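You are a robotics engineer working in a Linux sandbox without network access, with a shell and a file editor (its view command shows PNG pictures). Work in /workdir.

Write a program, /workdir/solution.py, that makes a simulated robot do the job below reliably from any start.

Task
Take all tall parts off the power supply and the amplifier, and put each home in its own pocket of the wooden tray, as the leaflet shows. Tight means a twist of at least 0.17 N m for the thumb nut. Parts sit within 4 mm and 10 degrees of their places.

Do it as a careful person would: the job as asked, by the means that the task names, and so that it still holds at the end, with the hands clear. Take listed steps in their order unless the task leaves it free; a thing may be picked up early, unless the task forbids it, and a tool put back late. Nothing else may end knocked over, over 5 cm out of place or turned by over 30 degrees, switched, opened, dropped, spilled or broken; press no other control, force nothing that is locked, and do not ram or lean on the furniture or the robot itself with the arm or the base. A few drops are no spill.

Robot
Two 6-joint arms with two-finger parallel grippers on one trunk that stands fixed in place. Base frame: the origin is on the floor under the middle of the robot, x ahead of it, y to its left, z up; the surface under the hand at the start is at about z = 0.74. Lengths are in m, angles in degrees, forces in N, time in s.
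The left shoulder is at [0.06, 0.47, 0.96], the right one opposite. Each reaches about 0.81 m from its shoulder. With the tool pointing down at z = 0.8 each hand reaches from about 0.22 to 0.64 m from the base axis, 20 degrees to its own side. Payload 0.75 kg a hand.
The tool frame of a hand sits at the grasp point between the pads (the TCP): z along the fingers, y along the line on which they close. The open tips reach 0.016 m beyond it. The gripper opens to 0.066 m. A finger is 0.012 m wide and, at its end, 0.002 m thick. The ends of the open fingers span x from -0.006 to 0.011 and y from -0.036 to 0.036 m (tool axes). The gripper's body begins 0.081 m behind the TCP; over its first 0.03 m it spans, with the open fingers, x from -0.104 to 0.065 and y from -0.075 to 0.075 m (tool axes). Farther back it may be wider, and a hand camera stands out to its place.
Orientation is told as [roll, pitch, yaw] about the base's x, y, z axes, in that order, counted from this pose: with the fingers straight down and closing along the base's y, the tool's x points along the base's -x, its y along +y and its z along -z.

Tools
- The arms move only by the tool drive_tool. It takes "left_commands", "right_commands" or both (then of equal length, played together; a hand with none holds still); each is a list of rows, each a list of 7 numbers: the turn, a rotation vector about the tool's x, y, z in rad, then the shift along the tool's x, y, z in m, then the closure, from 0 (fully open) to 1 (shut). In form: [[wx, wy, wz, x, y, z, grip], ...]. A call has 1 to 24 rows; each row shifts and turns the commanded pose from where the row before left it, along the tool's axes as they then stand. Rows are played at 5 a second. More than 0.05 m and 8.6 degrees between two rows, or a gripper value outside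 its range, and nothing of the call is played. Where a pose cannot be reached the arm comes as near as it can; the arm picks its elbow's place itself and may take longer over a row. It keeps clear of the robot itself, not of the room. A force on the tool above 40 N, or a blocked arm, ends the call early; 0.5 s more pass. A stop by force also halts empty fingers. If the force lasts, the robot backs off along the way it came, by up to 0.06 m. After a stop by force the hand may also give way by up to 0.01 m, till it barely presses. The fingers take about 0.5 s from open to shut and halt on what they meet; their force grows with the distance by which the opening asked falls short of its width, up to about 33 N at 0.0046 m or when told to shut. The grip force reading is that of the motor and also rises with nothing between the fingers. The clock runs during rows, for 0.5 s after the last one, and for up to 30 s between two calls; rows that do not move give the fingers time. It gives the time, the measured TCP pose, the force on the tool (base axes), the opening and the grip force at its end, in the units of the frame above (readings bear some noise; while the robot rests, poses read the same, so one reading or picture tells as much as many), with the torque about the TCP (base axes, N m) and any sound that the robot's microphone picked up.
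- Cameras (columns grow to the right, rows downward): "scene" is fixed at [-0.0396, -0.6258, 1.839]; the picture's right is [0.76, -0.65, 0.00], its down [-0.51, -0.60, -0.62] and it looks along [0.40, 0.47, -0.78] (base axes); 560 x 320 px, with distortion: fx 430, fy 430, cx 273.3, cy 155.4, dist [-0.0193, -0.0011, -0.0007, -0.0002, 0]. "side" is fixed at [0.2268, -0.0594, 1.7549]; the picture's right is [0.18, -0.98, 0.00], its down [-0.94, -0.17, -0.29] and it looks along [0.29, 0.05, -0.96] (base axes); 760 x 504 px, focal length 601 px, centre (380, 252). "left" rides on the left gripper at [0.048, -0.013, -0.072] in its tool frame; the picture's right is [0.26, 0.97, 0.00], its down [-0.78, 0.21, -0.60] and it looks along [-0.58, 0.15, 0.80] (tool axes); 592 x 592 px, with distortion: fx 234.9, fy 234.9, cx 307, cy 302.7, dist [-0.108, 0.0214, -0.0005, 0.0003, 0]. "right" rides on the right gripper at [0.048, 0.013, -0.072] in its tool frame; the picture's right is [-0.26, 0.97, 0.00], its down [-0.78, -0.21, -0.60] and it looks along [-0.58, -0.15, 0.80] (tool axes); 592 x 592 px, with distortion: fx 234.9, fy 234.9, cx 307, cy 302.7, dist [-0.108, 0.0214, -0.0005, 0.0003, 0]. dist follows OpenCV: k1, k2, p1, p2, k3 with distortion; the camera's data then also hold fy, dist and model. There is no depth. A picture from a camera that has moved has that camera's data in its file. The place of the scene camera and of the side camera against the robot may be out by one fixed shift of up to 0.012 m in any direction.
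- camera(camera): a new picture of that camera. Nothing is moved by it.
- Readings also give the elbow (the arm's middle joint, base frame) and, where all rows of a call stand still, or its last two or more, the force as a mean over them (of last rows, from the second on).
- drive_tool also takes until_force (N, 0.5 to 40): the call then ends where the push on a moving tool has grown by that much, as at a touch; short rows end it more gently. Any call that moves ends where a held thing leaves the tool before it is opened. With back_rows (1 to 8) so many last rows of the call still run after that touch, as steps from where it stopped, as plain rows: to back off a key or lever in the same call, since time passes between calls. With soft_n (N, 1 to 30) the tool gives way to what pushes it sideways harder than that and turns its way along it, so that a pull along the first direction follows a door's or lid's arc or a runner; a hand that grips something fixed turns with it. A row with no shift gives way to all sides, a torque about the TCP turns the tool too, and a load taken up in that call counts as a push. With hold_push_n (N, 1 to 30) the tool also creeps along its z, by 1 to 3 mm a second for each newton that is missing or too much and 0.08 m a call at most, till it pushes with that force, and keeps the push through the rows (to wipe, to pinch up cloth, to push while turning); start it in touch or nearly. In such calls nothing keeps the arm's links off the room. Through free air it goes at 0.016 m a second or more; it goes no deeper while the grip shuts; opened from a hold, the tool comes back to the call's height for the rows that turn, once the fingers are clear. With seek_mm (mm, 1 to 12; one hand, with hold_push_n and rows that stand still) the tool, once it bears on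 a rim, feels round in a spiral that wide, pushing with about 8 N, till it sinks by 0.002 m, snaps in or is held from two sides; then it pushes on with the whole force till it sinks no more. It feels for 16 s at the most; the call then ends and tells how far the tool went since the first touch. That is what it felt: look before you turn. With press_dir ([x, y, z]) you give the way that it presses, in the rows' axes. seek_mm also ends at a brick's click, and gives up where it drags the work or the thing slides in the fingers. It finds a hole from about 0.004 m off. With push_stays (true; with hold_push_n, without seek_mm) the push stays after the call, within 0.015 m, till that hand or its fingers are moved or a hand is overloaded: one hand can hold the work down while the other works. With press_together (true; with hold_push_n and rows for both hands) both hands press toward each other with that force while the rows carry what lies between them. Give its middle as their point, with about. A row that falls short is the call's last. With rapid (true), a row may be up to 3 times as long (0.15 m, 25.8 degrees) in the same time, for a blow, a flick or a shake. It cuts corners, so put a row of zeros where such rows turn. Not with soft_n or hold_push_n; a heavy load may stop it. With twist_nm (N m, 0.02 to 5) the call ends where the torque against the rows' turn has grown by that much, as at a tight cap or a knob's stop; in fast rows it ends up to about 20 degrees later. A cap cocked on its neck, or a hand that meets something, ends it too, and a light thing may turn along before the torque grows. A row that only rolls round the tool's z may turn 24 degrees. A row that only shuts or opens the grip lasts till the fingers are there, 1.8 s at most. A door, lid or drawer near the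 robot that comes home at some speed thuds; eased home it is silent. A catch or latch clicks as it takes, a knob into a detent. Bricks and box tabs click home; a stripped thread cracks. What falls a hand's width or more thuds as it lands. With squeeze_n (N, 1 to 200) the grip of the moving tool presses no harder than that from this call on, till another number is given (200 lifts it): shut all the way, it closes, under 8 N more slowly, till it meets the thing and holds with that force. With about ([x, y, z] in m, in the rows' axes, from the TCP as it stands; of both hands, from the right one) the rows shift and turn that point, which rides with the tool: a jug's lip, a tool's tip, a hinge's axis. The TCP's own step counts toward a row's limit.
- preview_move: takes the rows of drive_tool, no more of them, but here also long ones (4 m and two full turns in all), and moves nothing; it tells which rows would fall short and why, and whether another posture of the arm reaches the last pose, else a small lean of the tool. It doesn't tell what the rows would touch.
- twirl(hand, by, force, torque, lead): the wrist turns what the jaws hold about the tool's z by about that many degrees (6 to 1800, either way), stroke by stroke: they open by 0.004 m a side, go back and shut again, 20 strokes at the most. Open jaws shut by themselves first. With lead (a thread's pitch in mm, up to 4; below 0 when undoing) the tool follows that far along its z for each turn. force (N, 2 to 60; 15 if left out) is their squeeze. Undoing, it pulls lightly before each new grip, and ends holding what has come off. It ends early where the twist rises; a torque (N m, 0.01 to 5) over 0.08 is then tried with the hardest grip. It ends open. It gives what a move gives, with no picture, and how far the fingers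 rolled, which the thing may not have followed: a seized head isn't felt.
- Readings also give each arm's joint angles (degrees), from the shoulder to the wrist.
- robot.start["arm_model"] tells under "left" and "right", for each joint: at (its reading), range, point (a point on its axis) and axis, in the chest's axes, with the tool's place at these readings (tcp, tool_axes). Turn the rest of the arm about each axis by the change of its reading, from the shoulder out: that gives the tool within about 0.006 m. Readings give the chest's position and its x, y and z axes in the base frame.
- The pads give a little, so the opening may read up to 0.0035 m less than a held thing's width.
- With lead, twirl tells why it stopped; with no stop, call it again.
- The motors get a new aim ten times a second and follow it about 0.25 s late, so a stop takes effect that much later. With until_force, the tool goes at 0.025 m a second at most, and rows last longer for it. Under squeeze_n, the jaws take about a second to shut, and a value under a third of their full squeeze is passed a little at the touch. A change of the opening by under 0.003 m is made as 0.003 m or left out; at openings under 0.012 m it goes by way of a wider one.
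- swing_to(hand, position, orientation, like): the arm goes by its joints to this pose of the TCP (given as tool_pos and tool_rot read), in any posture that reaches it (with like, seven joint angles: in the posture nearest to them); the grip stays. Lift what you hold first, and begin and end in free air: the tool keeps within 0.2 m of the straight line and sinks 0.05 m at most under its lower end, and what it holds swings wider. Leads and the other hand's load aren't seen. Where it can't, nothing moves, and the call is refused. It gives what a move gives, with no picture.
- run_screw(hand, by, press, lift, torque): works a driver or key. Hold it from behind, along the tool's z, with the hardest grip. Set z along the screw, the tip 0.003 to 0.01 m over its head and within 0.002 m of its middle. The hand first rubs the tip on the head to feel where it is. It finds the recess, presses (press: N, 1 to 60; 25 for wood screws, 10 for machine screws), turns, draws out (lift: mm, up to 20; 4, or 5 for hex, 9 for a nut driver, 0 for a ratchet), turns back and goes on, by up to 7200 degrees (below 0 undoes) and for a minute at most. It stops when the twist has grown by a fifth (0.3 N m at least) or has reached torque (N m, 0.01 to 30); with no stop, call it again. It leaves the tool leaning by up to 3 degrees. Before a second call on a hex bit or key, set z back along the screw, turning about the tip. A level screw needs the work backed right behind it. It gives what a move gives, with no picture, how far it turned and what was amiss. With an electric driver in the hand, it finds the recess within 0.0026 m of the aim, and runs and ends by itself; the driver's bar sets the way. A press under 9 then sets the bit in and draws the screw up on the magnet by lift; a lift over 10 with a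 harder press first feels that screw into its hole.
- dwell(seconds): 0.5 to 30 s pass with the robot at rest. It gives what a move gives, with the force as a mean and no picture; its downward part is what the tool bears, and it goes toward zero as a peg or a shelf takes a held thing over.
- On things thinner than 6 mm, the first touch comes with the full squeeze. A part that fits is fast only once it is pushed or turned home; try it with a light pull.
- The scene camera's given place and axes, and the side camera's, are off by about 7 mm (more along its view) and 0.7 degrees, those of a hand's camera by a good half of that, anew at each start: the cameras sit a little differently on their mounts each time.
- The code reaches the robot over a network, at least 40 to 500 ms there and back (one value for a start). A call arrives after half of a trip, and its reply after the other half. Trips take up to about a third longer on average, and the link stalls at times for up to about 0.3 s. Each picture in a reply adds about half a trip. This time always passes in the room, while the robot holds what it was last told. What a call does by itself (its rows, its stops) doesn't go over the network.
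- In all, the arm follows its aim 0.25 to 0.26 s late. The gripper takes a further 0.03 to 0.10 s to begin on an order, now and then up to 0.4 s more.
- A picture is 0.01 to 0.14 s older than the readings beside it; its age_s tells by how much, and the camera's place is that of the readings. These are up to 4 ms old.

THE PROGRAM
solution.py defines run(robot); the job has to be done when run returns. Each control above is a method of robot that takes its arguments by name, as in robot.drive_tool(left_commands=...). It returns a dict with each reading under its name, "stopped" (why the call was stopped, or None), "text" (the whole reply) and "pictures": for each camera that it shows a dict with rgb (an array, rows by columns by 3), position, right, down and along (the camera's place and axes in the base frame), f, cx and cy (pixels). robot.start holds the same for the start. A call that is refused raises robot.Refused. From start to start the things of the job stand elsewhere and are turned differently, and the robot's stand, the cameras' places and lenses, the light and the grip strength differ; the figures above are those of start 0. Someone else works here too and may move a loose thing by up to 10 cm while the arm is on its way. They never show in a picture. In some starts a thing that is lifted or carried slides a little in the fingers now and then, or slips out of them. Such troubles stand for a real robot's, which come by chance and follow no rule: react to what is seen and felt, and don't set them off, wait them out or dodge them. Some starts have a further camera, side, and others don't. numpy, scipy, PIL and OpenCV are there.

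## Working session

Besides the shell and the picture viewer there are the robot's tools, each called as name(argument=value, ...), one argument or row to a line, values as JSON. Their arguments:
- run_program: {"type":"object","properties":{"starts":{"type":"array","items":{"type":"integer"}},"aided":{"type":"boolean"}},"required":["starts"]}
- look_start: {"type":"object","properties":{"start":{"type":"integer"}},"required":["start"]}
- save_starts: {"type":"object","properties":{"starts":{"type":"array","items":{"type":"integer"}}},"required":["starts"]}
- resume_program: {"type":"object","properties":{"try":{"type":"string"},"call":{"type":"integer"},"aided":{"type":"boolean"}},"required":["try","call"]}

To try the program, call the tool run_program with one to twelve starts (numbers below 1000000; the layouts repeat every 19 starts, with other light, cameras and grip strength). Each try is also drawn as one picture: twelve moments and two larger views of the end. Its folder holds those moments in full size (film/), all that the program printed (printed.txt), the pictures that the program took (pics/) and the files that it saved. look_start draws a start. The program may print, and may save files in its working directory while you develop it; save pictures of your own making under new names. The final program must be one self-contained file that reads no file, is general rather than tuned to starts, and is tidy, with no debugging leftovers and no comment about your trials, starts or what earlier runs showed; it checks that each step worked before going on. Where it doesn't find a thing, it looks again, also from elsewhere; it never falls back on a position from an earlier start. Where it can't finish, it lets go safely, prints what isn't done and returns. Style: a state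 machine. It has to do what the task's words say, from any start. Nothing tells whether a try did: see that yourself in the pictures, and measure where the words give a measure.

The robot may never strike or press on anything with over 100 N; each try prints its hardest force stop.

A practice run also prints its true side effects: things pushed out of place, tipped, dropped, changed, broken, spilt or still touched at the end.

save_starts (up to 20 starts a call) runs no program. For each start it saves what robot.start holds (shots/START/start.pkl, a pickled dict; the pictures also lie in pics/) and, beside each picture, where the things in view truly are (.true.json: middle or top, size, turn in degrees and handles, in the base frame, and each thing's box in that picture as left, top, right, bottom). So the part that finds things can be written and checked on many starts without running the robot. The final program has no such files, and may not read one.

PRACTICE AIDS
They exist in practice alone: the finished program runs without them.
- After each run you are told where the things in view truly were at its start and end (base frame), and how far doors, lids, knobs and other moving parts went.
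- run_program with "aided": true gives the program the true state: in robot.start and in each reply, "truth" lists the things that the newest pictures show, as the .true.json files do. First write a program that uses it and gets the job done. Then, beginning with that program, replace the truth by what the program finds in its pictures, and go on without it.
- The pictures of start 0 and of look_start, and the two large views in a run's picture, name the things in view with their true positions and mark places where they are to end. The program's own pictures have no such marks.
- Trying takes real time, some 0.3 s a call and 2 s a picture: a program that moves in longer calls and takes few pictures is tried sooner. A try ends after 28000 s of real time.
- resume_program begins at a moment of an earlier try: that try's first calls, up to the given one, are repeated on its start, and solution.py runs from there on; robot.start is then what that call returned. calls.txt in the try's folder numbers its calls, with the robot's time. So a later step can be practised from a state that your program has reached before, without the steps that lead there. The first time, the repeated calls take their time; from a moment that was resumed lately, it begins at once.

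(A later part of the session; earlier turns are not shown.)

```bash
cd /workdir && cat src/e_plan.py src/f_job.py
```

```text
# ---------------------------------------------------------------- the bench and what lies on it

@dataclass(eq=False)
class Part:
    """A part, placed against a landmark.  Its state is 'mounted', 'loose', 'held' or 'home'."""
    kind: Kind
    base: str
    local: np.ndarray
    state: str
    pocket: tuple = None
    failures: int = 0


TABLE_FRONT = -165 * MM
TABLE_DEPTH, TABLE_WIDTH = 0.65, 1.2


class Bench:
    def __init__(self, calibration):
        self.calibration = calibration
        self.parts = [Part(KINDS[name], board, pose(None, np.array(at) * MM), "mounted")
                      for board, seats in SEATS.items() for name, *at in seats]
        self.leaflet = None

    def pose_of(self, part):
        return self.calibration.landmark(part.base) @ part.local

    def put(self, part, T, state, pocket=None):
        tray = apply(inv(self.calibration.landmark("tray")), T[:3, 3])
        on_tray = (np.abs(tray[:2]) < np.array(TRAY_SIZE[:2]) * MM / 2).all()
        part.base = "tray" if on_tray else BOARD_OF["left" if T[1, 3] > 0 else "right"]
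        part.local, part.state, part.pocket = inv(self.calibration.landmark(part.base)) @ T, state, pocket

    def resting(self, but=None):
        return [part for part in self.parts if part is not but and part.state in ("mounted", "loose", "home")]

    def bodies(self, but=None):
        return [(body, self.pose_of(part), 1 * MM) for part in self.resting(but) for body in part.kind.shape.bodies]

    def free_pockets(self, kind):
        return [pocket for pocket in POCKETS[kind.name] if all(part.pocket != pocket for part in self.parts)]

    def home(self, pocket):
        return self.calibration.landmark("tray") @ pose(None, (pocket[0] * MM, pocket[1] * MM, -POCKET_DEPTH))

    def table(self):
        """The middle of the table's front edge; the boards are screwed down at a set distance from it."""
        left, right = (self.calibration.landmark(BOARD_OF[hand])[:3, 3] for hand in HANDS)
        middle = flat_pose(*(left + right)[:2] / 2, TABLE_Z, math.atan2(right[0] - left[0], left[1] - right[1]))
        return middle @ pose(None, (TABLE_FRONT, 0, 0))


class Relief:
    """The bench as a map of heights, widened by a few margins, for keeping clear of things."""
    CORNER, CELLS = np.array([0.15, -0.75]), (850, 1500)
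    MARGINS = (2, 4, 8, 16)

    def __init__(self, bench, but=None):
        self.heights = np.full(self.CELLS, TABLE_Z, np.float32)
        landmark = bench.calibration.landmark
        self.lay(landmark("tray"), box_corners((-220, 220), (-80, 80), [0]))
        for board in SEATS:
            self.lay(landmark(board), box_corners((-82, 82), (-102, 102), [1.5]))
            self.lay(landmark(board), box_corners((-12, 12), (-124, 124), [-1]))
        for part in bench.resting(but):
            for body in part.kind.shape.bodies:
                self.lay(bench.pose_of(part), body.corners)
        if bench.leaflet is not None:
            for x in range(-10, 141, 10):
                self.lay(bench.leaflet, box_corners((x, 160), (-218, 218), [min(275, (x + 20) * 266 / 141)]))
        self.widened = {n: cv2.dilate(self.heights, cv2.getStructuringElement(cv2.MORPH_ELLIPSE, (2 * n + 1,) * 2))
                        for n in self.MARGINS}

    def lay(self, T, corners):
        corners = apply(T, corners)
        outline = cv2.convexHull(((corners[:, :2] - self.CORNER) / MM)[:, ::-1].round().astype(np.int32))
        mask = cv2.fillConvexPoly(np.zeros(self.CELLS, np.uint8), outline, 1)
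        np.maximum(self.heights, corners[:, 2].max(), out=self.heights, where=mask > 0)

    def under(self, points, margin=0):
        cell = np.clip((points[..., :2] - self.CORNER) / MM + 0.5, 0, np.array(self.CELLS) - 1).astype(np.int32)
        return (self.widened[margin] if margin else self.heights)[cell[..., 0], cell[..., 1]]

    def room(self, poses, points, margin):
        """For each pose, how high its lowest point stands above the widened map."""
        world = points @ poses[:, :3, :3].transpose(0, 2, 1) + poses[:, None, :3, 3]
        return (world[..., 2] - self.under(world, margin)).min(1)


def both_fingers(gap):
    points = FINGER_POINTS + (0, gap / 2, 0)
    return np.r_[points, points * (1, -1, 1)]


# ---------------------------------------------------------------- planning

BITE = 3 * MM
PLAY = 4 * MM
LEANS = np.arange(-50, 51, 10) * DEG
RELAY_COST = 2.5


@dataclass
class Leg:
    """One carry: the tool's pose on the part, and the part's pose at the end."""
    cost: float
    hand: str
    grasp: np.ndarray
    width: float
    goal: np.ndarray
    pocket: tuple = None


@dataclass
class Grasps:
    """poses[i, j] is the tool in the part's frame; those of one i differ by the part's symmetry."""
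    poses: np.ndarray
    widths: np.ndarray
    costs: np.ndarray


def grasps_of(kind, leans):
    turns = np.arange(kind.symmetry or 24) * 2 * math.pi / (kind.symmetry or 24)
    poses, widths, costs = [], [], []
    for rank, (heading, width, height) in enumerate(kind.grips):
        for flip, lean in itertools.product((0, math.pi) if kind.symmetry == 1 else (0,), leans):
            turned = [tool_rotation(heading * DEG + flip + turn, lean) for turn in turns]
            poses.append([pose(R, UP * height * MM - R @ (FINGER_TIP - UP * BITE)) for R in turned])
            widths.append(width * MM)
            costs.append(0.5 * rank)
    return Grasps(np.array(poses), np.array(widths), np.array(costs))


def posture_costs(shoulder, poses):
    """How awkward each tool pose is for an arm; infinite where it can't be taken and left upward."""
    R = poses[:, :3, :3]
    wrist = poses[:, :3, 3] - R[:, :, 2] * HAND_LENGTH - shoulder
    reach = np.maximum(np.linalg.norm(wrist, axis=1), np.linalg.norm(wrist + UP * 0.05, axis=1))
    lean = np.arccos(np.clip(-R[:, 2, 2], -1, 1))
    costs = np.full(len(poses), np.inf)
    possible = np.flatnonzero((reach < 0.597) & (reach > 0.25) & (lean < 56 * DEG))
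    q = backward(pose(None, -shoulder) @ poses[possible]).T
    within = (np.abs(q[3]) < 100 * DEG) & (q[4] > 22 * DEG) & (q[4] < 118 * DEG) & (np.abs(q[5]) < 165 * DEG)
    cost = ((lean[possible] / (32 * DEG)) ** 2 + (np.maximum(reach[possible] - 0.572, 0) / 0.018) ** 2
            + 0.5 * (q[5] / math.pi) ** 2 + 0.6 * (q[3] / (90 * DEG)) ** 2 + 3 * np.maximum(q[4] - 105 * DEG, 0))
    costs[possible] = np.where(within, cost, np.inf)
    return costs


def crowding_costs(relief, poses, width):
    """How near the hand comes to other things in each pose; infinite where it would touch."""
    fingers = both_fingers(min(FULL_GAP, width + 2 * PLAY))
    costs = np.where((relief.room(poses, fingers, 2) > -0.8 * MM) & (relief.room(poses, BODY_POINTS, 4) > 3 * MM),
                     0.0, np.inf)
    clear = np.flatnonzero(costs == 0)
    for points, margin, height, cost in ((fingers, 4, -0.8, 0.8), (fingers, 8, -0.8, 0.2),
                                         (BODY_POINTS, 8, 7, 0.8), (BODY_POINTS, 16, 12, 0.3)):
        costs[clear] += cost * (relief.room(poses[clear], points, margin) < height * MM)
    return costs


class Planner:
    """Finds the next carry for a part: home if one grasp serves at both ends, else to a put-down."""

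    def __init__(self, bench, part):
        self.bench, self.part, self.kind = bench, part, part.kind
        self.relief = Relief(bench, but=part)
        self.start = bench.pose_of(part)
        self.grasps = grasps_of(self.kind, LEANS)

    def costs(self, places):
        """Costs as [hand, place, sort of grasp, symmetric turn]."""
        poses = np.array(places)[:, None, None] @ self.grasps.poses
        costs = np.array([posture_costs(self.bench.calibration.shoulders[hand], poses.reshape(-1, 4, 4))
                          for hand in HANDS]).reshape(2, *poses.shape[:3])
        for width in np.unique(self.grasps.widths):
            which = np.isfinite(costs).any(0) & (self.grasps.widths == width)[:, None]
            costs[:, which] += crowding_costs(self.relief, poses[which], width)
        return costs + self.grasps.costs[:, None] / 2

    def put_downs(self):
        """Level, free places on the table or on the tray's top."""
        table, tray = self.bench.table(), self.bench.calibration.landmark("tray")
        width, depth, _ = self.kind.size
        foot = np.array([(x, y, 0) for x in np.linspace(-0.5, 0.5, 7) * width
                         for y in np.linspace(-0.5, 0.5, 2 + depth // 6) * depth]) * MM
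        if self.kind.round:
            foot = foot[np.linalg.norm(foot, axis=1) < 0.51 * width * MM]
        yaws = [0] if self.kind.round else np.arange(0, 360 / self.kind.symmetry, 15) * DEG
        on_table = [table @ flat_pose(x, y, 0, yaw) for x in np.r_[0.02:0.075:0.005, 0.09:0.4:0.04]
                    for y in np.arange(-0.21, 0.22, 0.035) for yaw in yaws]
        on_tray = [tray @ flat_pose(u, v, 0, yaw) for u in (70, 85, 100, 115, 130) * np.array(MM)
                   for v in (-60, -50, -42, 58) * np.array(MM) for yaw in yaws]
        places = np.array(on_table + on_tray)
        feet = foot @ places[:, :3, :3].transpose(0, 2, 1) + places[:, None, :3, 3]
        free = (np.abs(self.relief.under(feet, 4) - feet[..., 2]) < 0.5 * MM).all(1)
        free &= (self.relief.under(feet) > feet[..., 2] - 0.5 * MM).all(1)
        edge = apply(inv(table), feet)[..., 0].min(1)
        in_tray = apply(inv(tray), feet)[..., None, :2] / MM
        pockets = np.array(ALL_POCKETS)
        free &= ~(np.abs(in_tray - pockets[:, :2]) < pockets[:, 2:] / 2 + 2).all(-1).any((1, 2))
        free &= edge > 3 * MM
        costs = (np.maximum(1 - edge / 0.015, 0) + 0.4 * (self.relief.under(feet, 8) > feet[..., 2] + MM).any(1)
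                 + 0.2 * (places[:, 2, 3] > TABLE_Z + MM))
        return places[free], costs[free]

    def leg(self, costs, pick, places, place_costs, pockets=None):
        """The cheapest leg, given costs as [hand, place, sort of grasp]."""
        h, k, i = np.unravel_index(costs.argmin(), costs.shape)
        grasp, at_goal = (self.grasps.poses[i, c.argmin()] for c in (pick[h, 0, i], place_costs[h, k, i]))
        return Leg(costs[h, k, i], HANDS[h], grasp, self.grasps.widths[i], places[k] @ at_goal @ inv(grasp),
                   pockets and pockets[k])

    def plan(self):
        pick = self.costs([self.start])
        if self.kind.name == "nut" and self.part.state == "mounted":
            pick[:, :, np.abs(self.grasps.poses[:, 0, 2, 2]) < 0.999] = np.inf
        pockets = self.bench.free_pockets(self.kind)
        homes = [self.bench.home(pocket) for pocket in pockets]
        at_home = self.costs(homes)
        best = self.leg(pick.min(3) + at_home.min(3), pick, homes, at_home, pockets)
        if best.cost > RELAY_COST + 1:
            places, awkward = self.put_downs()
            if len(places):
                at_place = np.concatenate([self.costs(places[k:k + 60]) for k in range(0, len(places), 60)], 1)
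                onward = (at_place.min(3) + at_home.min((1, 3))[:, None]).min((0, 2))
                relay = self.leg(pick.min(3) + at_place.min(3) + (onward + awkward + RELAY_COST)[:, None],
                                 pick, places, at_place)
                best = min(best, relay, key=lambda leg: leg.cost)
        return best


# ---------------------------------------------------------------- the job

def mirrored(hand, x, y, z, heading, lean):
    """A tool pose that is given for the left hand, or its mirror image for the right."""
    s = SIDE[hand]
    return pose(tool_rotation(s * heading * DEG, lean * DEG), (x, s * y, z))


PARKED = (0.33, 0.42, 0.96, 0, 15)
LOOKOUTS = {
    "tray": [(0.41, 0.06, 0.95, -5, 25), (0.47, 0.1, 0.97, -35, 20), (0.36, 0.0, 0.99, -15, 20)],
    "board": [(0.44, 0.34, 0.95, 0, 22), (0.48, 0.3, 0.97, 20, 15), (0.4, 0.42, 0.99, -20, 20)],
}
# Poses for calibrating, as offsets from a landmark's middle.
TRAY_VIEWS = [(-0.02, 0.15, 0.11, -75, 5), (0.0, 0.02, 0.1, -40, 38), (-0.07, 0.13, 0.1, 15, 12),
              (-0.09, 0.04, 0.11, -110, 10)]
BOARD_VIEWS = [(0.05, 0.0, 0.13, 0, 5), (0.01, -0.05, 0.13, -80, 10), (0.0, 0.05, 0.13, 70, 10)]
SURE = 0.38


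class Job:
    def __init__(self, robot):
        self.robot = robot
        chest = np.array(robot.start["chest position"])
        self.calibration = Calibration({hand: (chest + robot.start["arm_model"][hand]["point"][1]).round(3)
                                        for hand in HANDS})
        self.arms = {hand: Arm(robot, hand, self.calibration) for hand in HANDS}
        self.bench = Bench(self.calibration)
        self.found, self.views = set(), []

    # ------------------------------------------------------------ looking

    def learn_fingers(self, arm, view):
        seen, spread = self.calibration.expect(arm.hand, view.q, "fingers")
        view.fingers = []
        fit = search([(view, [])], finger_shape(view.gap), view.pose @ seen, spread)
        if fit.support > 0.55:
            self.calibration.learn(arm.hand, view.q, "fingers", inv(view.pose) @ fit.pose, fit.information)
        arm.place_view(view)

    def learn_landmark(self, arm, view, name, bodies):
        """True if the landmark is where it is expected, False if it isn't, None if it is out of sight."""
        seen, spread = self.calibration.expect(arm.hand, view.q, name)
        if len(view.visible(LANDMARKS[name], view.pose @ seen, bodies)) < 50:
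            return None
        fit = search([(view, bodies)], LANDMARKS[name], view.pose @ seen, spread)
        self.note("mark", name, fit, view.pose @ seen)
        if fit.support < SURE or fit.count < 40:
            return False
        self.calibration.learn(arm.hand, view.q, name, inv(view.pose) @ fit.pose, fit.information)
        arm.place_view(view)
        return True

    def look(self, arm, held=None):
        """Takes a picture and learns from the landmarks in it."""
        view = arm.picture()
        view.landmarks = {}
        for name in ("tray", BOARD_OF[arm.hand]):
            if name in self.found:
                bodies = self.bench.bodies() if self.found == set(LANDMARKS) else []
                if held:
                    bodies += [(body, view.tool @ inv(held[1]), 2 * MM) for body in held[0].kind.shape.bodies]
                view.landmarks[name] = self.learn_landmark(arm, view, name, bodies)
        return view

    def discover(self, arm, view, name):
        """Searches a whole picture for a landmark."""
        if name == "tray":
            middle, size, yaws = (0.5, 0.0), (0.5, 0.5), np.r_[-120:-59:4, 60:121:4]
        else:
            middle, size, yaws = (0.5, 0.345 * SIDE[arm.hand]), (0.45, 0.4), np.r_[-110:-69:4]
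        score, guess = match_plan(view, name, middle, size, yaws * DEG)
        fit = search([(view, [])], LANDMARKS[name], guess,
                     spread_of([4 * MM, 4 * MM, 7 * MM], [2.2 * DEG, 2.2 * DEG, 1.2 * DEG]), tries=8)
        self.note("discover %.2f" % score, name, fit, guess)
        return fit if fit.support > SURE and fit.count > 80 else None

    def find_landmark(self, arm, name):
        for lookout in LOOKOUTS["tray" if name == "tray" else "board"]:
            self.travel(arm, mirrored(arm.hand, *lookout))
            view = arm.picture()
            if not any(entry[0] == arm.hand for entry in self.calibration.history):
                self.learn_fingers(arm, view)
            fit = self.discover(arm, view, name)
            if fit:
                if name not in self.found:
                    self.calibration.set_landmark(name, fit.pose, 0.05, 6 * DEG)
                    self.found.add(name)
                self.calibration.learn(arm.hand, view.q, name, inv(view.pose) @ fit.pose, fit.information)
                self.calibration.reconsider()
                self.views.append(view)
                return
        raise Trouble(f"the {name} wasn't found")

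    def calibrate(self, arm, name, offsets):
        for x, y, z, heading, lean in offsets:
            middle = self.calibration.landmark(name)[:3, 3]
            self.travel(arm, within_reach(arm, shifted(mirrored(arm.hand, x, y, z, heading, lean), middle)))
            self.views.append(self.look(arm))
            self.calibration.reconsider()

    def find_leaflet(self):
        guess = flat_pose(0.68, 0.0, TABLE_Z, 0.0)
        for view in self.views:
            self.arms[view.hand].place_view(view)
        views = sorted(self.views, key=lambda view: -len(view.visible(LEAFLET, guess, [])))[:5]
        spread = spread_of([0.025, 0.035, 0], [0, 0, 7 * DEG])[:, [0, 1, 5]]
        fit = max((search([(view, []) for view in views[k:] + views[:k]], LEAFLET, guess, spread) for k in range(3)),
                  key=lambda fit: fit.support)
        self.note("leaflet", "", fit, flat_pose(0, 0, 0, 0))
        return fit.pose if fit.support > 0.3 else None

    def note(self, what, name, fit, guess):
        pass

    # ------------------------------------------------------------ moving

    def travel(self, arm, goal, load=None):
        """Goes up, across and down, no higher than it takes to clear everything."""
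        if not arm.known:
            arm.regain_command()
        start = arm.tool
        points = np.concatenate([both_fingers(arm.gap), BODY_POINTS] + ([] if load is None else [load]))
        relief = Relief(self.bench) if self.found == set(LANDMARKS) else None
        low = min(start[2, 3], goal[2, 3])
        for rise in np.arange(0, 0.2, 0.015):
            up, down = (within_reach(arm, raised(T, max(0, low + rise - T[2, 3]))) for T in (start, goal))
            across = subdivided(arm.joints(up), arm.joints(down), 0.012, 3 * DEG)
            poses = np.array([up] + [self.calibration.tool(arm.hand, q) for q in across])
            if relief is None or relief.room(poses, points, 16).min() > 14 * MM:
                break
        path = arm.line(start, up, 0.02) if gap_between(start, up)[0] > MM else []
        path += subdivided(arm.joints(up), arm.joints(down), 0.04, 7.5 * DEG)
        path += arm.line(down, goal, 0.02) if gap_between(down, goal)[0] > MM else []
        arm.follow(path)

    def park(self, arm):
        self.travel(arm, mirrored(arm.hand, *PARKED))


def within_reach(arm, T, reach=0.595):
    """The pose drawn in toward the shoulder, if the arm can't stretch to it."""
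    wrist = T[:3, 3] - T[:3, 2] * HAND_LENGTH - arm.shoulder[:3, 3]
    share = math.sqrt(reach ** 2 - wrist[2] ** 2) / math.hypot(wrist[0], wrist[1])
    return shifted(T, np.array([wrist[0], wrist[1], 0]) * min(0, share - 1))
```

```bash
cd /workdir && cat xlib.py x3.py dev.py show.py geo.py t_plan.py trace.py; ls runs runs/006_start0
```

```text
import sys,pickle,time
sys.path.insert(0,'/workdir')
from dev import Logged
U=np.array([1e3,1e3,1e3,1/DEG,1/DEG,1/DEG])
def note(self,what,name,fit,guess):
    print('  ',what,name,'%.2f'%fit.support,fit.count,np.round(twist_of(inv(guess)@fit.pose)*U,1))
Job.note=note
def state(arm): return 'gap %.1f F %s t %.0f %s'%(arm.gap*1e3,arm.force,arm.reply['t'],arm.reply.get('stopped') or '')+str(arm.reply.get('heard') or '')
def survey(job):
    for h in HANDS:
        job.park(job.arms[h])
    for h in HANDS:
        arm=job.arms[h]
        job.find_landmark(arm,'tray'); job.calibrate(arm,'tray',TRAY_VIEWS)
        job.find_landmark(arm,BOARD_OF[h]); job.calibrate(arm,BOARD_OF[h],BOARD_VIEWS)
        job.park(arm)
    job.bench.leaflet=job.find_leaflet()
    for n in LANDMARKS: T=job.calibration.landmark(n); print(n,np.round(T[:3,3],4),round(yaw_of(T)/DEG,2))
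def save(job,name='state'):
    pickle.dump(dict(cal=job.calibration.__dict__,leaflet=job.bench.leaflet,parts=[(p.kind.name,p.base,p.local,p.state,p.pocket) for p in job.bench.parts],
      arms={h:{k:v for k,v in a.__dict__.items() if k not in('robot','calibration')} for h,a in job.arms.items()}),open(name+'.pkl','wb'))
def rep(arm,goal,tag):
    print('   ',tag,'miss',np.round(arm.miss(goal,FINGER_TIP)*1e3,1),'dq',np.round((arm.q-arm.joints(goal))/DEG,2),state(arm))
def carry(job,part,leg):
    arm=job.arms[leg.hand]; B=job.bench
    print(part.kind.name,leg.hand,'lean',round(math.asin(-leg.grasp[2,0])/DEG),'cost %.1f'%leg.cost,leg.pocket)
    job.park(job.arms[OTHER[leg.hand]]) if gap_between(job.arms[OTHER[leg.hand]].tool,mirrored(OTHER[leg.hand],*PARKED))[0]>.05 else None
    goal=lambda: B.pose_of(part)@leg.grasp
    arm.closure=1-min(FULL_GAP,leg.width+2*PLAY+2*MM)/FULL_GAP
    job.travel(arm,raised(goal(),.045)); rep(arm,raised(goal(),.045),'over'); job.look(arm)
    arm.move(raised(goal(),.015)); rep(arm,raised(goal(),.015),'+15')
    arm.move(goal(),.006); rep(arm,goal(),'at')
    arm.settle(goal(),FINGER_TIP,.8*MM,.8*MM); rep(arm,goal(),'settled'); arm.picture()
    arm.shut(20); rep(arm,goal(),'shut'); G=inv(B.pose_of(part))@arm.tool; arm.picture()
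    return arm,G
def lift(job,part,arm,G):
    T=arm.tool
    for z in (.004,.01,.02,.045):
        arm.move(raised(T,z),.005,free=False); rep(arm,raised(T,z),'lift')
    part.state='held'; arm.picture()
def place(job,part,leg,arm,G):
    B=job.bench; G=G.copy(); G[:3,3]+=G[:3,1]*(G[:3,1]@(leg.grasp[:3,3]-G[:3,3])); foot=inv(G)[:3,3]
    local=inv(job.calibration.landmark('tray'))@leg.goal
    goal=lambda: job.calibration.landmark('tray')@local@G
    load=apply(inv(G),np.concatenate([b.corners for b in part.kind.shape.bodies]))
    job.travel(arm,raised(goal(),.035),load); rep(arm,raised(goal(),.035),'over'); job.look(arm,(part,G))
    arm.move(raised(goal(),.016)); rep(arm,raised(goal(),.016),'+16')
    arm.move(raised(goal(),.008),.004); rep(arm,raised(goal(),.008),'+8')
    arm.settle(raised(goal(),.008),foot,.6*MM,1.5*MM); rep(arm,raised(goal(),.008),'settled');  job.look(arm,(part,G))
    for z in (0,-.003,-.006):
        arm.move(raised(goal(),z),.003,free=False); rep(arm,goal(),'in %.0f'%(z*1e3))
    arm.picture()
    arm.open(leg.width+2*PLAY); rep(arm,goal(),'open')
    arm.move(raised(goal(),.045),.008); rep(arm,raised(goal(),.045),'up')
    B.put(part,job.calibration.landmark('tray')@local,'home' if leg.pocket else 'loose',leg.pocket); job.look(arm)

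def restore(robot,path):
    d=pickle.load(open(path,'rb')); job=Job.__new__(Job); job.robot=robot
    job.calibration=Calibration.__new__(Calibration); job.calibration.__dict__.update(d['cal'])
    job.arms={}
    for h,a in d['arms'].items():
        arm=Arm.__new__(Arm); arm.__dict__.update(a); arm.robot=robot; arm.calibration=job.calibration; job.arms[h]=arm
    job.bench=Bench(job.calibration); job.bench.leaflet=d['leaflet']; job.bench.parts=[Part(KINDS[n],*r) for n,*r in d['parts']]
    job.found,job.views=set(LANDMARKS),[]
    return job
Job.note=lambda *a:None
def pull(job,part,arm,G):
    T=arm.tool
    for z in np.arange(.005,.1,.01):
        try: arm.follow(arm.line(raised(T,max(0,z-.01)),raised(T,z),.005),free=False)
        except Trouble as e: print('    ',e); return False
        print('    pull %.0f'%(z*1e3),np.round((arm.tool[:3,3]-T[:3,3])*1e3,1),state(arm))
        if arm.tool[2,3]-T[2,3]>.012: break
    arm.move(raised(T,.045)); part.state='held'; arm.picture(); return True
def grab(job,part,leg,squeeze):
    arm=job.arms[leg.hand]; B=job.bench
    print(part.kind.name,leg.hand,'lean',round(math.asin(-leg.grasp[2,0])/DEG),'cost %.1f'%leg.cost,leg.pocket)
    job.park(job.arms[OTHER[leg.hand]]) if gap_between(job.arms[OTHER[leg.hand]].tool,mirrored(OTHER[leg.hand],*PARKED))[0]>.05 else None
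    goal=lambda: B.pose_of(part)@leg.grasp
    arm.closure=1-min(FULL_GAP,leg.width+2*PLAY+2*MM)/FULL_GAP
    job.travel(arm,raised(goal(),.045)); job.look(arm)
    arm.move(raised(goal(),.015)); arm.move(goal(),.006); arm.settle(goal(),FINGER_TIP,1.2*MM,1.2*MM,2); rep(arm,goal(),'at')
    if squeeze: arm.shut(squeeze); rep(arm,goal(),'shut %.1f'%arm.reply[arm.hand+'_grip_force'])
    G=inv(B.pose_of(part))@arm.tool; arm.picture()
    return arm,G
def run(robot):
    robot=Logged(robot); job=restore(robot,'/workdir/runs/006_start0/state.pkl')
    for name in ('wide coil','narrow coil','choke','short block'):
        part=[p for p in job.bench.parts if p.kind.name==name and p.state=='mounted'][0]
        leg=Planner(job.bench,part).plan()
        if not np.isfinite(leg.cost): print(name,'no plan'); continue
        arm,G=grab(job,part,leg,200)
        if pull(job,part,arm,G): place(job,part,leg,arm,G)
        else: arm.open(.06); arm.move(raised(arm.tool,.05),free=False)
    part=[p for p in job.bench.parts if p.kind.name=='nut'][0]
    leg=Planner(job.bench,part).plan(); arm,G=grab(job,part,leg,0); T=arm.tool
    for k in range(4):
        r=robot.twirl(hand='left',by=-360,force=25,lead=-1.0); arm.take(r)
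        print('twirl',np.round((arm.tool[:3,3]-T[:3,3])*1e3,1),np.round(arm.q/DEG,1),state(arm),r['text'].split('chest axes')[-1][55:]); arm.picture()
        if arm.gap<.027: break
"""dev helpers: logging proxy for the robot"""
import pickle, numpy as np, time
class Logged:
    def __init__(s, robot):
        s._r=robot; s.start=robot.start; s.Refused=robot.Refused; s._f=open('log.pkl','wb'); s.tag=''
        pickle.dump(('start',{},robot.start,''),s._f); s._f.flush()
    def __getattr__(s,name):
        f=getattr(s._r,name)
        def g(**kw):
            try: r=f(**kw)
            except s.Refused as e:
                pickle.dump((name,kw,{'refused':str(e)},s.tag),s._f); s._f.flush(); raise
            pickle.dump((name,kw,r,s.tag),s._f); s._f.flush(); return r
        return g
def load(path):
    out=[]
    with open(path+'/log.pkl','rb') as f:
        while True:
            try: out.append(pickle.load(f))
            except EOFError: break
    return out
from lib import *
import pickle, geo
def virt(v,T,centre,ext=0.04,n=360):
    """upright pinhole look at centre (in frame T); returns image and projector (world pts)"""
    c=apply(T,np.array(centre,float)); e=v.pose[:3,3]; z=unit(c-e); x=unit(np.cross(z,UP)) if abs(z[2])<.995 else T[:3,0]; x=unit(x-z*(x@z)); y=np.cross(z,x)
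    d=np.linalg.norm(c-e); f=n/2/(ext/d); R=np.c_[x,y,z]
    a,b=np.meshgrid(np.arange(n)-n/2,np.arange(n)-n/2); P=np.stack([a/f,b/f,np.ones_like(a)],-1)@R.T*d+e
    px=v.project(P).astype(np.float32); im=cv2.remap(v.rgb,px[...,0],px[...,1],cv2.INTER_CUBIC)
    def pr(X): k=(X-e)@R; return k[...,:2]/k[...,2:]*f+n/2
    return im,pr
def dots(im,px,col,r=1.0):
    for p in px:
        if np.abs(p).max()<3000: cv2.circle(im,(int(p[0]*16),int(p[1]*16)),int(r*16),col,-1,cv2.LINE_AA,4)
def bright(im,g=0.7): return (255*(im/255.)**g).astype(np.uint8)
_V=None
def views():
    global _V
    if _V is None: _V=pickle.load(open('/workdir/views.pkl','rb'))
    return _V
def seen_from(board,local,centre,k=6,need_own=True):
    """views in which a place on a board is well seen: [(view,T)]"""
    out=[]
    for d in views():
        if board in('supply','amplifier') and (BOARD_OF[d['hand']]!=board or (need_own and not d['own'])): continue
        v=View(d['pic']); v.pose=d['pose']; T=(d['marks'][board] if isinstance(board,str) else board(d))@local
        v.fingers=[(b,d['tool']@pose(None,(0,s*FULL_GAP/2,0)),2*MM) for s in (1,-1) for b in FINGER_BODIES[s]]
        pts=apply(T,box_corners((-12,12),(-12,12),(-12,12))+centre)
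        if not v.inside(v.project(pts)).all() or (apply(inv(v.pose),pts)[:,2]<.02).any(): continue
        if any(b.hides(apply(inv(p),v.pose[:3,3]),apply(inv(p),pts),m).any() for b,p,m in v.fingers): continue
        out.append((np.linalg.norm(apply(T,np.array(centre))-v.pose[:3,3]),v,T))
    out.sort(key=lambda x:x[0]); return [(v,T) for _,v,T in out[:k]]
def panel(board,local,shape,centre,ext,k=5,n=340):
    ims=[]
    for v,T in seen_from(board,local,centre,k):
        im,pr=virt(v,T,centre,ext,n); im=bright(im)
        if shape is not None: dots(im,pr(apply(T,v.visible(shape,T,[]).at)),(0,255,0))
        ims.append(im)
    while len(ims)<k: ims.append(np.zeros((n,n,3),np.uint8))
    return np.hstack(ims)
def at(x,y,z=0): return pose(None,np.array([x,y,z])*MM)
import numpy as np, cv2
from scipy.spatial.transform import Rotation as Rot
R0=np.diag([-1.,1,-1])
def rot(r): return Rot.from_euler('xyz',r,degrees=True).as_matrix()@R0
def camR(p): 
    M=np.array([p['right'],p['down'],p['along']]).T
    u,_,v=np.linalg.svd(M); return u@v
def K(p): return np.array([[p['f'],0,p['cx']],[0,p.get('fy',p['f']),p['cy']],[0,0,1]])
def proj(p,X,R=None,t=None):
    R=camR(p) if R is None else R; t=np.array(p['position']) if t is None else t
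    c=(np.asarray(X,float)-t)@R
    z=np.maximum(c[...,2],1e-4); x=c[...,0]/z; y=c[...,1]/z
    d=p.get('dist',np.zeros(5)); r2=np.minimum(x*x+y*y,30); k=1+d[0]*r2+d[1]*r2*r2
    xd=x*k+2*d[2]*x*y+d[3]*(r2+2*x*x); yd=y*k+d[2]*(r2+2*y*y)+2*d[3]*x*y
    return np.stack([p['f']*xd+p['cx'],p.get('fy',p['f'])*yd+p['cy']],-1)
def plane_view(p,o,u,v,w,h,res,R=None,t=None,interp=cv2.INTER_CUBIC):
    a,b=np.meshgrid((np.arange(int(w/res))+.5)*res-w/2,(np.arange(int(h/res))+.5)*res-h/2)
    X=np.array(o)+a[...,None]*np.array(u)+b[...,None]*np.array(v)
    q=proj(p,X,R,t).astype(np.float32)
    return cv2.remap(p['rgb'],q[...,0],q[...,1],interp)
def grid(ims,n):
    ims=list(ims)
    while len(ims)%n: ims.append(ims[0]*0)
    return np.vstack([np.hstack(ims[i:i+n]) for i in range(0,len(ims),n)])
def save(name,im): cv2.imwrite('/workdir/v/'+name+'.png',im[:,:,::-1] if im.ndim==3 else im)
def Rz(a): c,s=np.cos(a),np.sin(a); return np.array([[c,-s,0],[s,c,0],[0,0,1]])
def Ry(a): c,s=np.cos(a),np.sin(a); return np.array([[c,0,s],[0,1,0],[-s,0,c]])
def Rx(a): c,s=np.cos(a),np.sin(a); return np.array([[1,0,0],[0,c,-s],[0,s,c]])
SGN={'left':1,'right':-1}
UP=np.array([0.05955,0,0.3]); FORE=0.3; HAND=0.1998
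def joints(h,r):
    q=np.radians(r[h+'_joint angles']); s=-SGN[h]
    return np.array([s*q[0],q[1],q[3],s*q[4],q[5],s*q[6]])
def fk(h,q):
    S=np.array([0.06,0.47*SGN[h],0.96])
    A=Rz(q[0])@Ry(q[1]); E=S+A@UP; B=A@Ry(q[2]); W=E+B[:,2]*FORE
    R=B@Rz(q[3])@Ry(q[4])@Rz(q[5])
    return W+R[:,2]*HAND,R
def ik(h,p,R):
    S=np.array([0.06,0.47*SGN[h],0.96]); w=p-R[:,2]*HAND-S
    az=np.arctan2(w[1],w[0]); r=np.hypot(w[0],w[1]); d=np.linalg.norm(w); U=np.linalg.norm(UP); o=np.arctan2(UP[0],UP[2])
    b=np.arccos(np.clip((d*d-U*U-FORE**2)/(2*U*FORE),-1,1))
    a=np.arctan2(r,w[2])-np.arctan2(FORE*np.sin(b),U+FORE*np.cos(b))
    q1=a-o; q2=b+o
    M=(Rz(az)@Ry(q1+q2)).T@R
    return np.array([az,q1,q2,np.arctan2(M[1,2],M[0,2]),np.arccos(M[2,2]),np.arctan2(M[2,1],-M[2,0])])
from lib import *
import json,glob,time,sys
def truth(s):
    th={}
    for f in glob.glob(f'shots/{s}/pics/*.true.json'):
        for t in json.load(open(f))['things']: th.setdefault(t['name'],t)
    return th
LEAF={0:(.638,.006,-10),1:(.661,.038,-3),2:(.65,-.036,-1),3:(.711,-.034,12),4:(.707,.07,-11),5:(.732,-.071,11),6:(.671,-.073,-10),7:(.674,-.017,11),8:(.654,-.061,8),9:(.684,.046,-18),10:(.691,-.053,-2),11:(.669,.082,-8),12:(.707,-.029,-9),13:(.649,.06,0),14:(.66,-.081,-1),15:(.65,-.01,-7),16:(.699,-.087,10),17:(.69,.093,10),18:(.706,-.028,4)}
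def setup(s):
    th=truth(s); cal=Calibration({h:np.array([0.06,0.47*SIDE[h],0.96]) for h in HANDS})
    t=th['pocket tray']; b=th['steel brace']['centre']
    cal.set_landmark('tray',flat_pose(*t['centre'][:2],TRAY_Z,t['yaw']*DEG),.001,.01)
    cal.set_landmark('supply',flat_pose(b[0],b[1]-.038,BOARD_Z,-90*DEG),.001,.01)
    cal.set_landmark('amplifier',flat_pose(b[0],b[1]-.038-.69,BOARD_Z,-90*DEG),.001,.01)
    B=Bench(cal); l=LEAF[s]; B.leaflet=flat_pose(l[0],l[1],TABLE_Z,l[2]*DEG)
    c=th['shield cover']; p=Part(KINDS['cover'],'supply',np.eye(4),'loose'); B.parts.insert(0,p); B.put(p,flat_pose(*c['centre'][:2],c['centre'][2]-.0215,c['yaw']*DEG),'loose')
    return B
if __name__=='__main__':
  q=np.array([.3,.5,1.2,.4,1.1,-.7]); print(backward(forward(q))-q, backward(np.array([forward(q)]*2)).shape)
  for s in map(int,sys.argv[1:]):
    B=setup(s); t0=time.time(); out=[]
    for part in sorted(B.parts,key=lambda p:list(KINDS).index(p.kind.name)):
        txt=part.kind.name[:9]
        for _ in range(3):
            leg=Planner(B,part).plan()
            T=leg.goal@leg.grasp
            txt+=' %s%d:%.1f'%(leg.hand[0],round(math.asin(-leg.grasp[2,0])/DEG),leg.cost)
            if not np.isfinite(leg.cost): txt+='!!!'; B.put(part,B.home(B.free_pockets(part.kind)[0]),'home',B.free_pockets(part.kind)[0]); break
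            B.put(part,leg.goal,'home' if leg.pocket else 'loose',leg.pocket)
            if leg.pocket: break
            txt+='@(%.2f,%.2f)'%tuple(leg.goal[:2,3])
        out.append(txt)
    print(s,'%.0fs'%(time.time()-t0),' | '.join(out))
from lib import *
from dev import load
def trace(run,hand):
    """list of dicts per call for one hand: commanded joints per row, measured joints at end"""
    L=load(run); st=L[0][2]; S=pose(None,(0.06,0.47*SIDE[hand],0.96))
    def rd(r): return pose(Rotation.from_euler('xyz',r[hand+'_tool_rot'],degrees=True).as_matrix()@FINGERS_DOWN,r[hand+'_tool_pos'])
    given=pose(camera_mount(hand)[:3,:3],(inv(rd(st))@View(st['pictures'][hand]).pose)[:3,3])
    C=None; out=[]
    for i,(c,kw,r,tag) in enumerate(L):
        if 'refused' in r: continue
        if c=='swing_to' and kw['hand']==hand:
            C=pose(Rotation.from_euler('xyz',kw['orientation'],degrees=True).as_matrix()@FINGERS_DOWN,kw['position'])
            out.append(dict(i=i,kind='swing',rows=np.array([backward(inv(S)@C)]),q=backward(inv(S)@rd(r)),t=r['t'],r=r,tag=tag))
        elif c=='drive_tool' and hand+'_commands' in kw and C is not None:
            rows=[]
            for w in kw[hand+'_commands']: C=C@step_of(np.r_[w[3:6],w[:3]]); rows.append(backward(inv(S)@C))
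            out.append(dict(i=i,kind='drive',rows=np.array(rows),q=backward(inv(S)@rd(r)),t=r['t'],r=r,tag=tag,kw=kw))
            if r['stopped']: C=None
        elif c=='camera' and kw['camera']==hand and C is not None:
            out.append(dict(i=i,kind='pic',rows=np.array([backward(inv(S)@C)]),q=backward(inv(S)@View(r['pictures'][hand]).pose@inv(given)),t=0,r=r,tag=tag))
        elif c=='dwell' and C is not None:
            out.append(dict(i=i,kind='dwell',rows=np.array([backward(inv(S)@C)]),q=backward(inv(S)@rd(r)),t=r['t'],r=r,tag=tag))
    return out
if __name__=='__main__':
    import sys
    np.set_printoptions(linewidth=200,precision=2,suppress=True,floatmode='fixed')
    T=trace(sys.argv[1],sys.argv[2]); a,b=int(sys.argv[3]),int(sys.argv[4])
    for p,d in list(zip(T,T[1:]))[a:b]:
        print(d['i'],d['kind'][:3],len(d['rows']),'dc',(d['rows'][-1]-p['rows'][-1])[[0,1,2,4]]/DEG,'dq',(d['q']-p['q'])[[0,1,2,4]]/DEG,'e',(d['q']-d['rows'][-1])/DEG)
runs:
002_start0
003_start0
004_start17
004_start7
005_start7
006_start0
007_start0

runs/006_start0:
calls.txt
film
film.png
log.pkl
pics
printed.txt
solution.py
state.pkl
```

View /workdir/start0/pics/000_side.png

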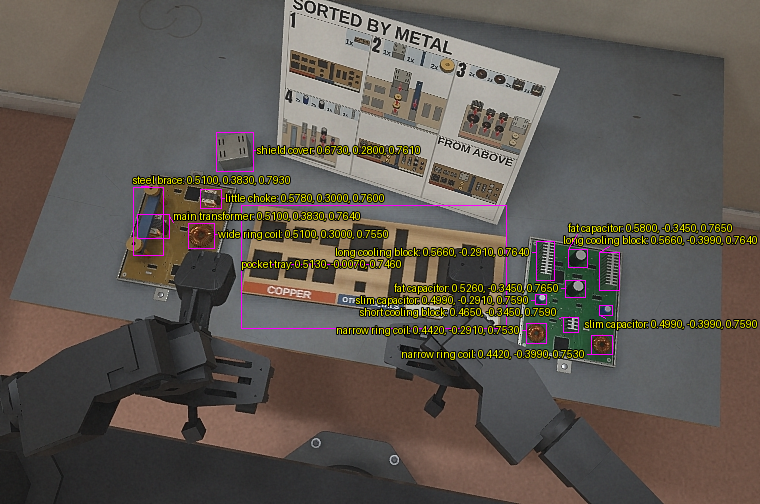

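resume_program(
  try="006_start0",
  call=42,
)

```text
start 0: the program crashed; ended at 147 s after 37 calls; force stops 0; side effects: none; picture: runs/008_start0/film.png
truly, at the start (base frame, m): pocket tray middle [0.513, -0.007, 0.746], turned -88.0 degrees; main transformer middle [0.51, 0.383, 0.764], turned -90.0 degrees; little choke middle [0.578, 0.3, 0.76], turned -90.0 degrees; little choke middle [0.442, 0.3, 0.76], turned -90.0 degrees; wide ring coil middle [0.51, 0.3, 0.755], turned -90.0 degrees; narrow ring coil middle [0.442, -0.291, 0.753], turned -90.0 degrees; narrow ring coil middle [0.442, -0.399, 0.753], turned -90.0 degrees; long cooling block middle [0.566, -0.291, 0.764], turned -90.0 degrees; long cooling block middle [0.566, -0.399, 0.764], turned -90.0 degrees; short cooling block middle [0.465, -0.345, 0.759], turned -90.0 degrees; fat capacitor middle [0.58, -0.345, 0.765], turned -90.0 degrees; fat capacitor middle [0.526, -0.345, 0.765], turned -90.0 degrees; slim capacitor middle [0.499, -0.291, 0.759], turned -90.0 degrees; slim capacitor middle [0.499, -0.399, 0.759], turned -90.0 degrees; shield cover middle [0.673, 0.28, 0.761], turned 110.0 degrees; steel brace middle [0.51, 0.383, 0.793], turned -90.0 degrees
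truly, at the end (base frame, m): pocket tray middle [0.513, -0.007, 0.746], turned -88.0 degrees; main transformer middle [0.51, 0.383, 0.764], turned -90.0 degrees; little choke middle [0.554, 0.31, 0.759], turned -47.0 degrees; little choke middle [0.442, 0.3, 0.76], turned -90.0 degrees; wide ring coil middle [0.48, 0.176, 0.755], turned -102.0 degrees; narrow ring coil middle [0.442, -0.291, 0.753], turned -90.0 degrees; narrow ring coil middle [0.442, -0.399, 0.753], turned -90.0 degrees; long cooling block middle [0.566, -0.291, 0.764], turned -90.0 degrees; long cooling block middle [0.566, -0.399, 0.764], turned -90.0 degrees; short cooling block middle [0.465, -0.345, 0.759], turned -90.0 degrees; fat capacitor middle [0.58, -0.345, 0.765], turned -90.0 degrees; fat capacitor middle [0.526, -0.345, 0.765], turned -90.0 degrees; slim capacitor middle [0.499, -0.291, 0.759], turned -90.0 degrees; slim capacitor middle [0.499, -0.399, 0.759], turned -90.0 degrees; shield cover middle [0.673, 0.28, 0.761], turned 110.0 degrees; steel brace middle [0.51, 0.383, 0.793], turned -90.0 degrees
pull 15 [ 1.9 -0.5 16.3] gap 42.8 F [-2.6  0.5 -6.8] t 104 
    over miss [ 1.8  0.2 -0.3] dq [ 0.11  0.38 -0.66  0.06  0.4  -0.28] gap 42.8 F [-13.9  10.2   0.5] t 109 
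    +16 miss [ 2.1 -1.6  1.2] dq [-0.03  0.02 -0.3   0.06 -0.21 -0.4 ] gap 42.8 F [ 3.6 -1.3  3.9] t 111 
    +8 miss [ 0.6 -1.6  0.6] dq [-0.14 -0.14  0.15  0.08 -0.51 -0.25] gap 42.8 F [ 1.7 -1.9  2.6] t 113 
    settled miss [-0.4 -0.2  0.2] dq [-0.1  -0.05  0.07  0.14 -0.02  0.17] gap 42.8 F [13.2 -9.6 -5.8] t 120 
    in 0 miss [ 1.2 -1.2  2. ] dq [-0.07 -0.19 -0.06  0.08 -0.17  0.11] gap 42.8 F [ 2.8 -2.9  2.7] t 122 
    in -3 miss [ 1.4 -1.1  0.1] dq [-0.05 -0.05  0.07  0.1  -0.55  0.2 ] gap 42.8 F [ 1.5 -1.7  8.5] t 124 
    in -6 miss [ 1.9 -1.5 -0.1] dq [-0.07 -0.04  0.1   0.13 -0.78  0.26] gap 42.8 F [-2.   1.5 10.5] t 126 
    open miss [ 2.  -1.2 -1.3] dq [-0.11  0.15 -0.01  0.35 -0.74  0.12] gap 52.9 F [ 6.1 -3.9 -2. ] t 128 
    up miss [-0.2 -0.6  0.1] dq [-0.05  0.01 -0.04 -0.05  0.03  0.03] gap 52.6 F [-1.9  0.5 -6.7] t 130 
narrow coil no plan
choke left lean 10 cost 0.3 (-132, 35.6, 33, 27)
    at miss [-0.6  0.8 -0. ] dq [ 0.04 -0.02  0.03  0.05  0.19 -0.12] gap 39.6 F [-6.4  3.4  3.2] t 139 
    shut 33.2 miss [-0.4  0.7 -0.3] dq [ 0.03 -0.02  0.1   0.1   0.03 -0.18] gap 29.2 F [ 6.6 -3.2  5.5] t 140 
    pull 5 [-0.5  0.1  3.9] gap 29.2 F [-0.6 -1.6 -6.2] t 143 pop
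    pull 15 [-0.8  1.4 12.5] gap 29.2 F [ 0.2  0.7 -6.7] t 145 
Traceback (most recent call last):
  File "solution.py", line 1495, in run
    if pull(job,part,arm,G): place(job,part,leg,arm,G)
       ~~~~^^^^^^^^^^^^^^^^
  File "solution.py", line 1476, in pull
    arm.move(raised(T,.045)); part.state='held'; arm.picture(); return True
    ~~~~~~~~^^^^^^^^^^^^^^^^
  File "solution.py", line 998, in move
    self.follow(self.line(self.tool, goal, step), free)
    ~~~~~~~~~~~^^^^^^^^^^^^^^^^^^^^^^^^^^^^^^^^^^^^^^^^
  File "solution.py", line 987, in follow
    self.play(commands + [command] * 2)
    ~~~~~~~~~^^^^^^^^^^^^^^^^^^^^^^^^^^
  File "solution.py", line 972, in play
    raise Trouble(f"the {self.hand} arm was stopped: {reply['stopped']}")
<run_path>.Trouble: the left arm was stopped: stopped in row 6 (left hand): the held thing left the tool; the commanded pose is now the measured one
```

```bash
cd /workdir && cat runs/008_start0/printed.txt | head -30; ls runs/008_start0/pics; cat runs/008_start0/calls.txt | tail -42 | cut -c1-150
```

```text
wide coil left lean 0 cost 0.0 (-186, -26.3, 49.2, 49.2)
    at miss [-0.6 -1.   0.9] dq [-0.05 -0.18  0.14 -0.23 -0.02  0.29] gap 55.1 F [-0.8  0.6  2. ] t 98 
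    shut 33.0 miss [-0.6  0.7  0.7] dq [ 0.04 -0.18  0.2   0.    0.03  0.26] gap 42.8 F [ 2.8  0.3 -1. ] t 100 
    pull 5 [ 0.8 -0.7  6.4] gap 42.8 F [-1.2  2.1 -8.8] t 102 pop
    pull 15 [ 1.9 -0.5 16.3] gap 42.8 F [-2.6  0.5 -6.8] t 104 
    over miss [ 1.8  0.2 -0.3] dq [ 0.11  0.38 -0.66  0.06  0.4  -0.28] gap 42.8 F [-13.9  10.2   0.5] t 109 
    +16 miss [ 2.1 -1.6  1.2] dq [-0.03  0.02 -0.3   0.06 -0.21 -0.4 ] gap 42.8 F [ 3.6 -1.3  3.9] t 111 
    +8 miss [ 0.6 -1.6  0.6] dq [-0.14 -0.14  0.15  0.08 -0.51 -0.25] gap 42.8 F [ 1.7 -1.9  2.6] t 113 
    settled miss [-0.4 -0.2  0.2] dq [-0.1  -0.05  0.07  0.14 -0.02  0.17] gap 42.8 F [13.2 -9.6 -5.8] t 120 
    in 0 miss [ 1.2 -1.2  2. ] dq [-0.07 -0.19 -0.06  0.08 -0.17  0.11] gap 42.8 F [ 2.8 -2.9  2.7] t 122 
    in -3 miss [ 1.4 -1.1  0.1] dq [-0.05 -0.05  0.07  0.1  -0.55  0.2 ] gap 42.8 F [ 1.5 -1.7  8.5] t 124 
    in -6 miss [ 1.9 -1.5 -0.1] dq [-0.07 -0.04  0.1   0.13 -0.78  0.26] gap 42.8 F [-2.   1.5 10.5] t 126 
    open miss [ 2.  -1.2 -1.3] dq [-0.11  0.15 -0.01  0.35 -0.74  0.12] gap 52.9 F [ 6.1 -3.9 -2. ] t 128 
    up miss [-0.2 -0.6  0.1] dq [-0.05  0.01 -0.04 -0.05  0.03  0.03] gap 52.6 F [-1.9  0.5 -6.7] t 130 
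narrow coil no plan
choke left lean 10 cost 0.3 (-132, 35.6, 33, 27)
    at miss [-0.6  0.8 -0. ] dq [ 0.04 -0.02  0.03  0.05  0.19 -0.12] gap 39.6 F [-6.4  3.4  3.2] t 139 
    shut 33.2 miss [-0.4  0.7 -0.3] dq [ 0.03 -0.02  0.1   0.1   0.03 -0.18] gap 29.2 F [ 6.6 -3.2  5.5] t 140 
    pull 5 [-0.5  0.1  3.9] gap 29.2 F [-0.6 -1.6 -6.2] t 143 pop
    pull 15 [-0.8  1.4 12.5] gap 29.2 F [ 0.2  0.7 -6.7] t 145 
Traceback (most recent call last):
  File "solution.py", line 1495, in run
    if pull(job,part,arm,G): place(job,part,leg,arm,G)
       ~~~~^^^^^^^^^^^^^^^^
  File "solution.py", line 1476, in pull
    arm.move(raised(T,.045)); part.state='held'; arm.picture(); return True
058_left.json
058_left.png
065_left.json
065_left.png
070_left.json
070_left.png
073_left.json
073_left.png
081_left.json
081_left.png
086_left.json
086_left.png
090_left.json
090_left.png
092_left.json
092_left.png
097_left.json
097_left.png
38 77.6 s drive_tool
39 77.8 s camera
40 83.5 s drive_tool
41 83.8 s camera
42 87.2 s drive_tool
43 90.5 s drive_tool
44 90.8 s camera
45 93.0 s drive_tool
46 95.0 s drive_tool
47 96.6 s drive_tool
48 98.2 s drive_tool
49 99.9 s drive_tool
50 100.2 s camera
51 102.2 s drive_tool
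52 104.2 s drive_tool
53 106.1 s drive_tool
54 106.4 s camera
55 108.9 s drive_tool
56 109.1 s camera
57 111.2 s drive_tool
58 113.2 s drive_tool
59 114.7 s drive_tool
60 116.3 s drive_tool
61 118.0 s drive_tool
62 119.5 s drive_tool
63 119.8 s camera
64 122.0 s drive_tool
65 123.8 s drive_tool
66 125.8 s drive_tool
67 126.1 s camera
68 127.7 s drive_tool
69 130.3 s drive_tool
70 130.6 s camera
71 134.6 s drive_tool
72 134.9 s camera
73 137.0 s drive_tool
74 139.0 s drive_tool
75 140.4 s drive_tool
76 140.7 s camera
77 142.6 s drive_tool
78 144.6 s drive_tool
79 146.9 s drive_tool
```

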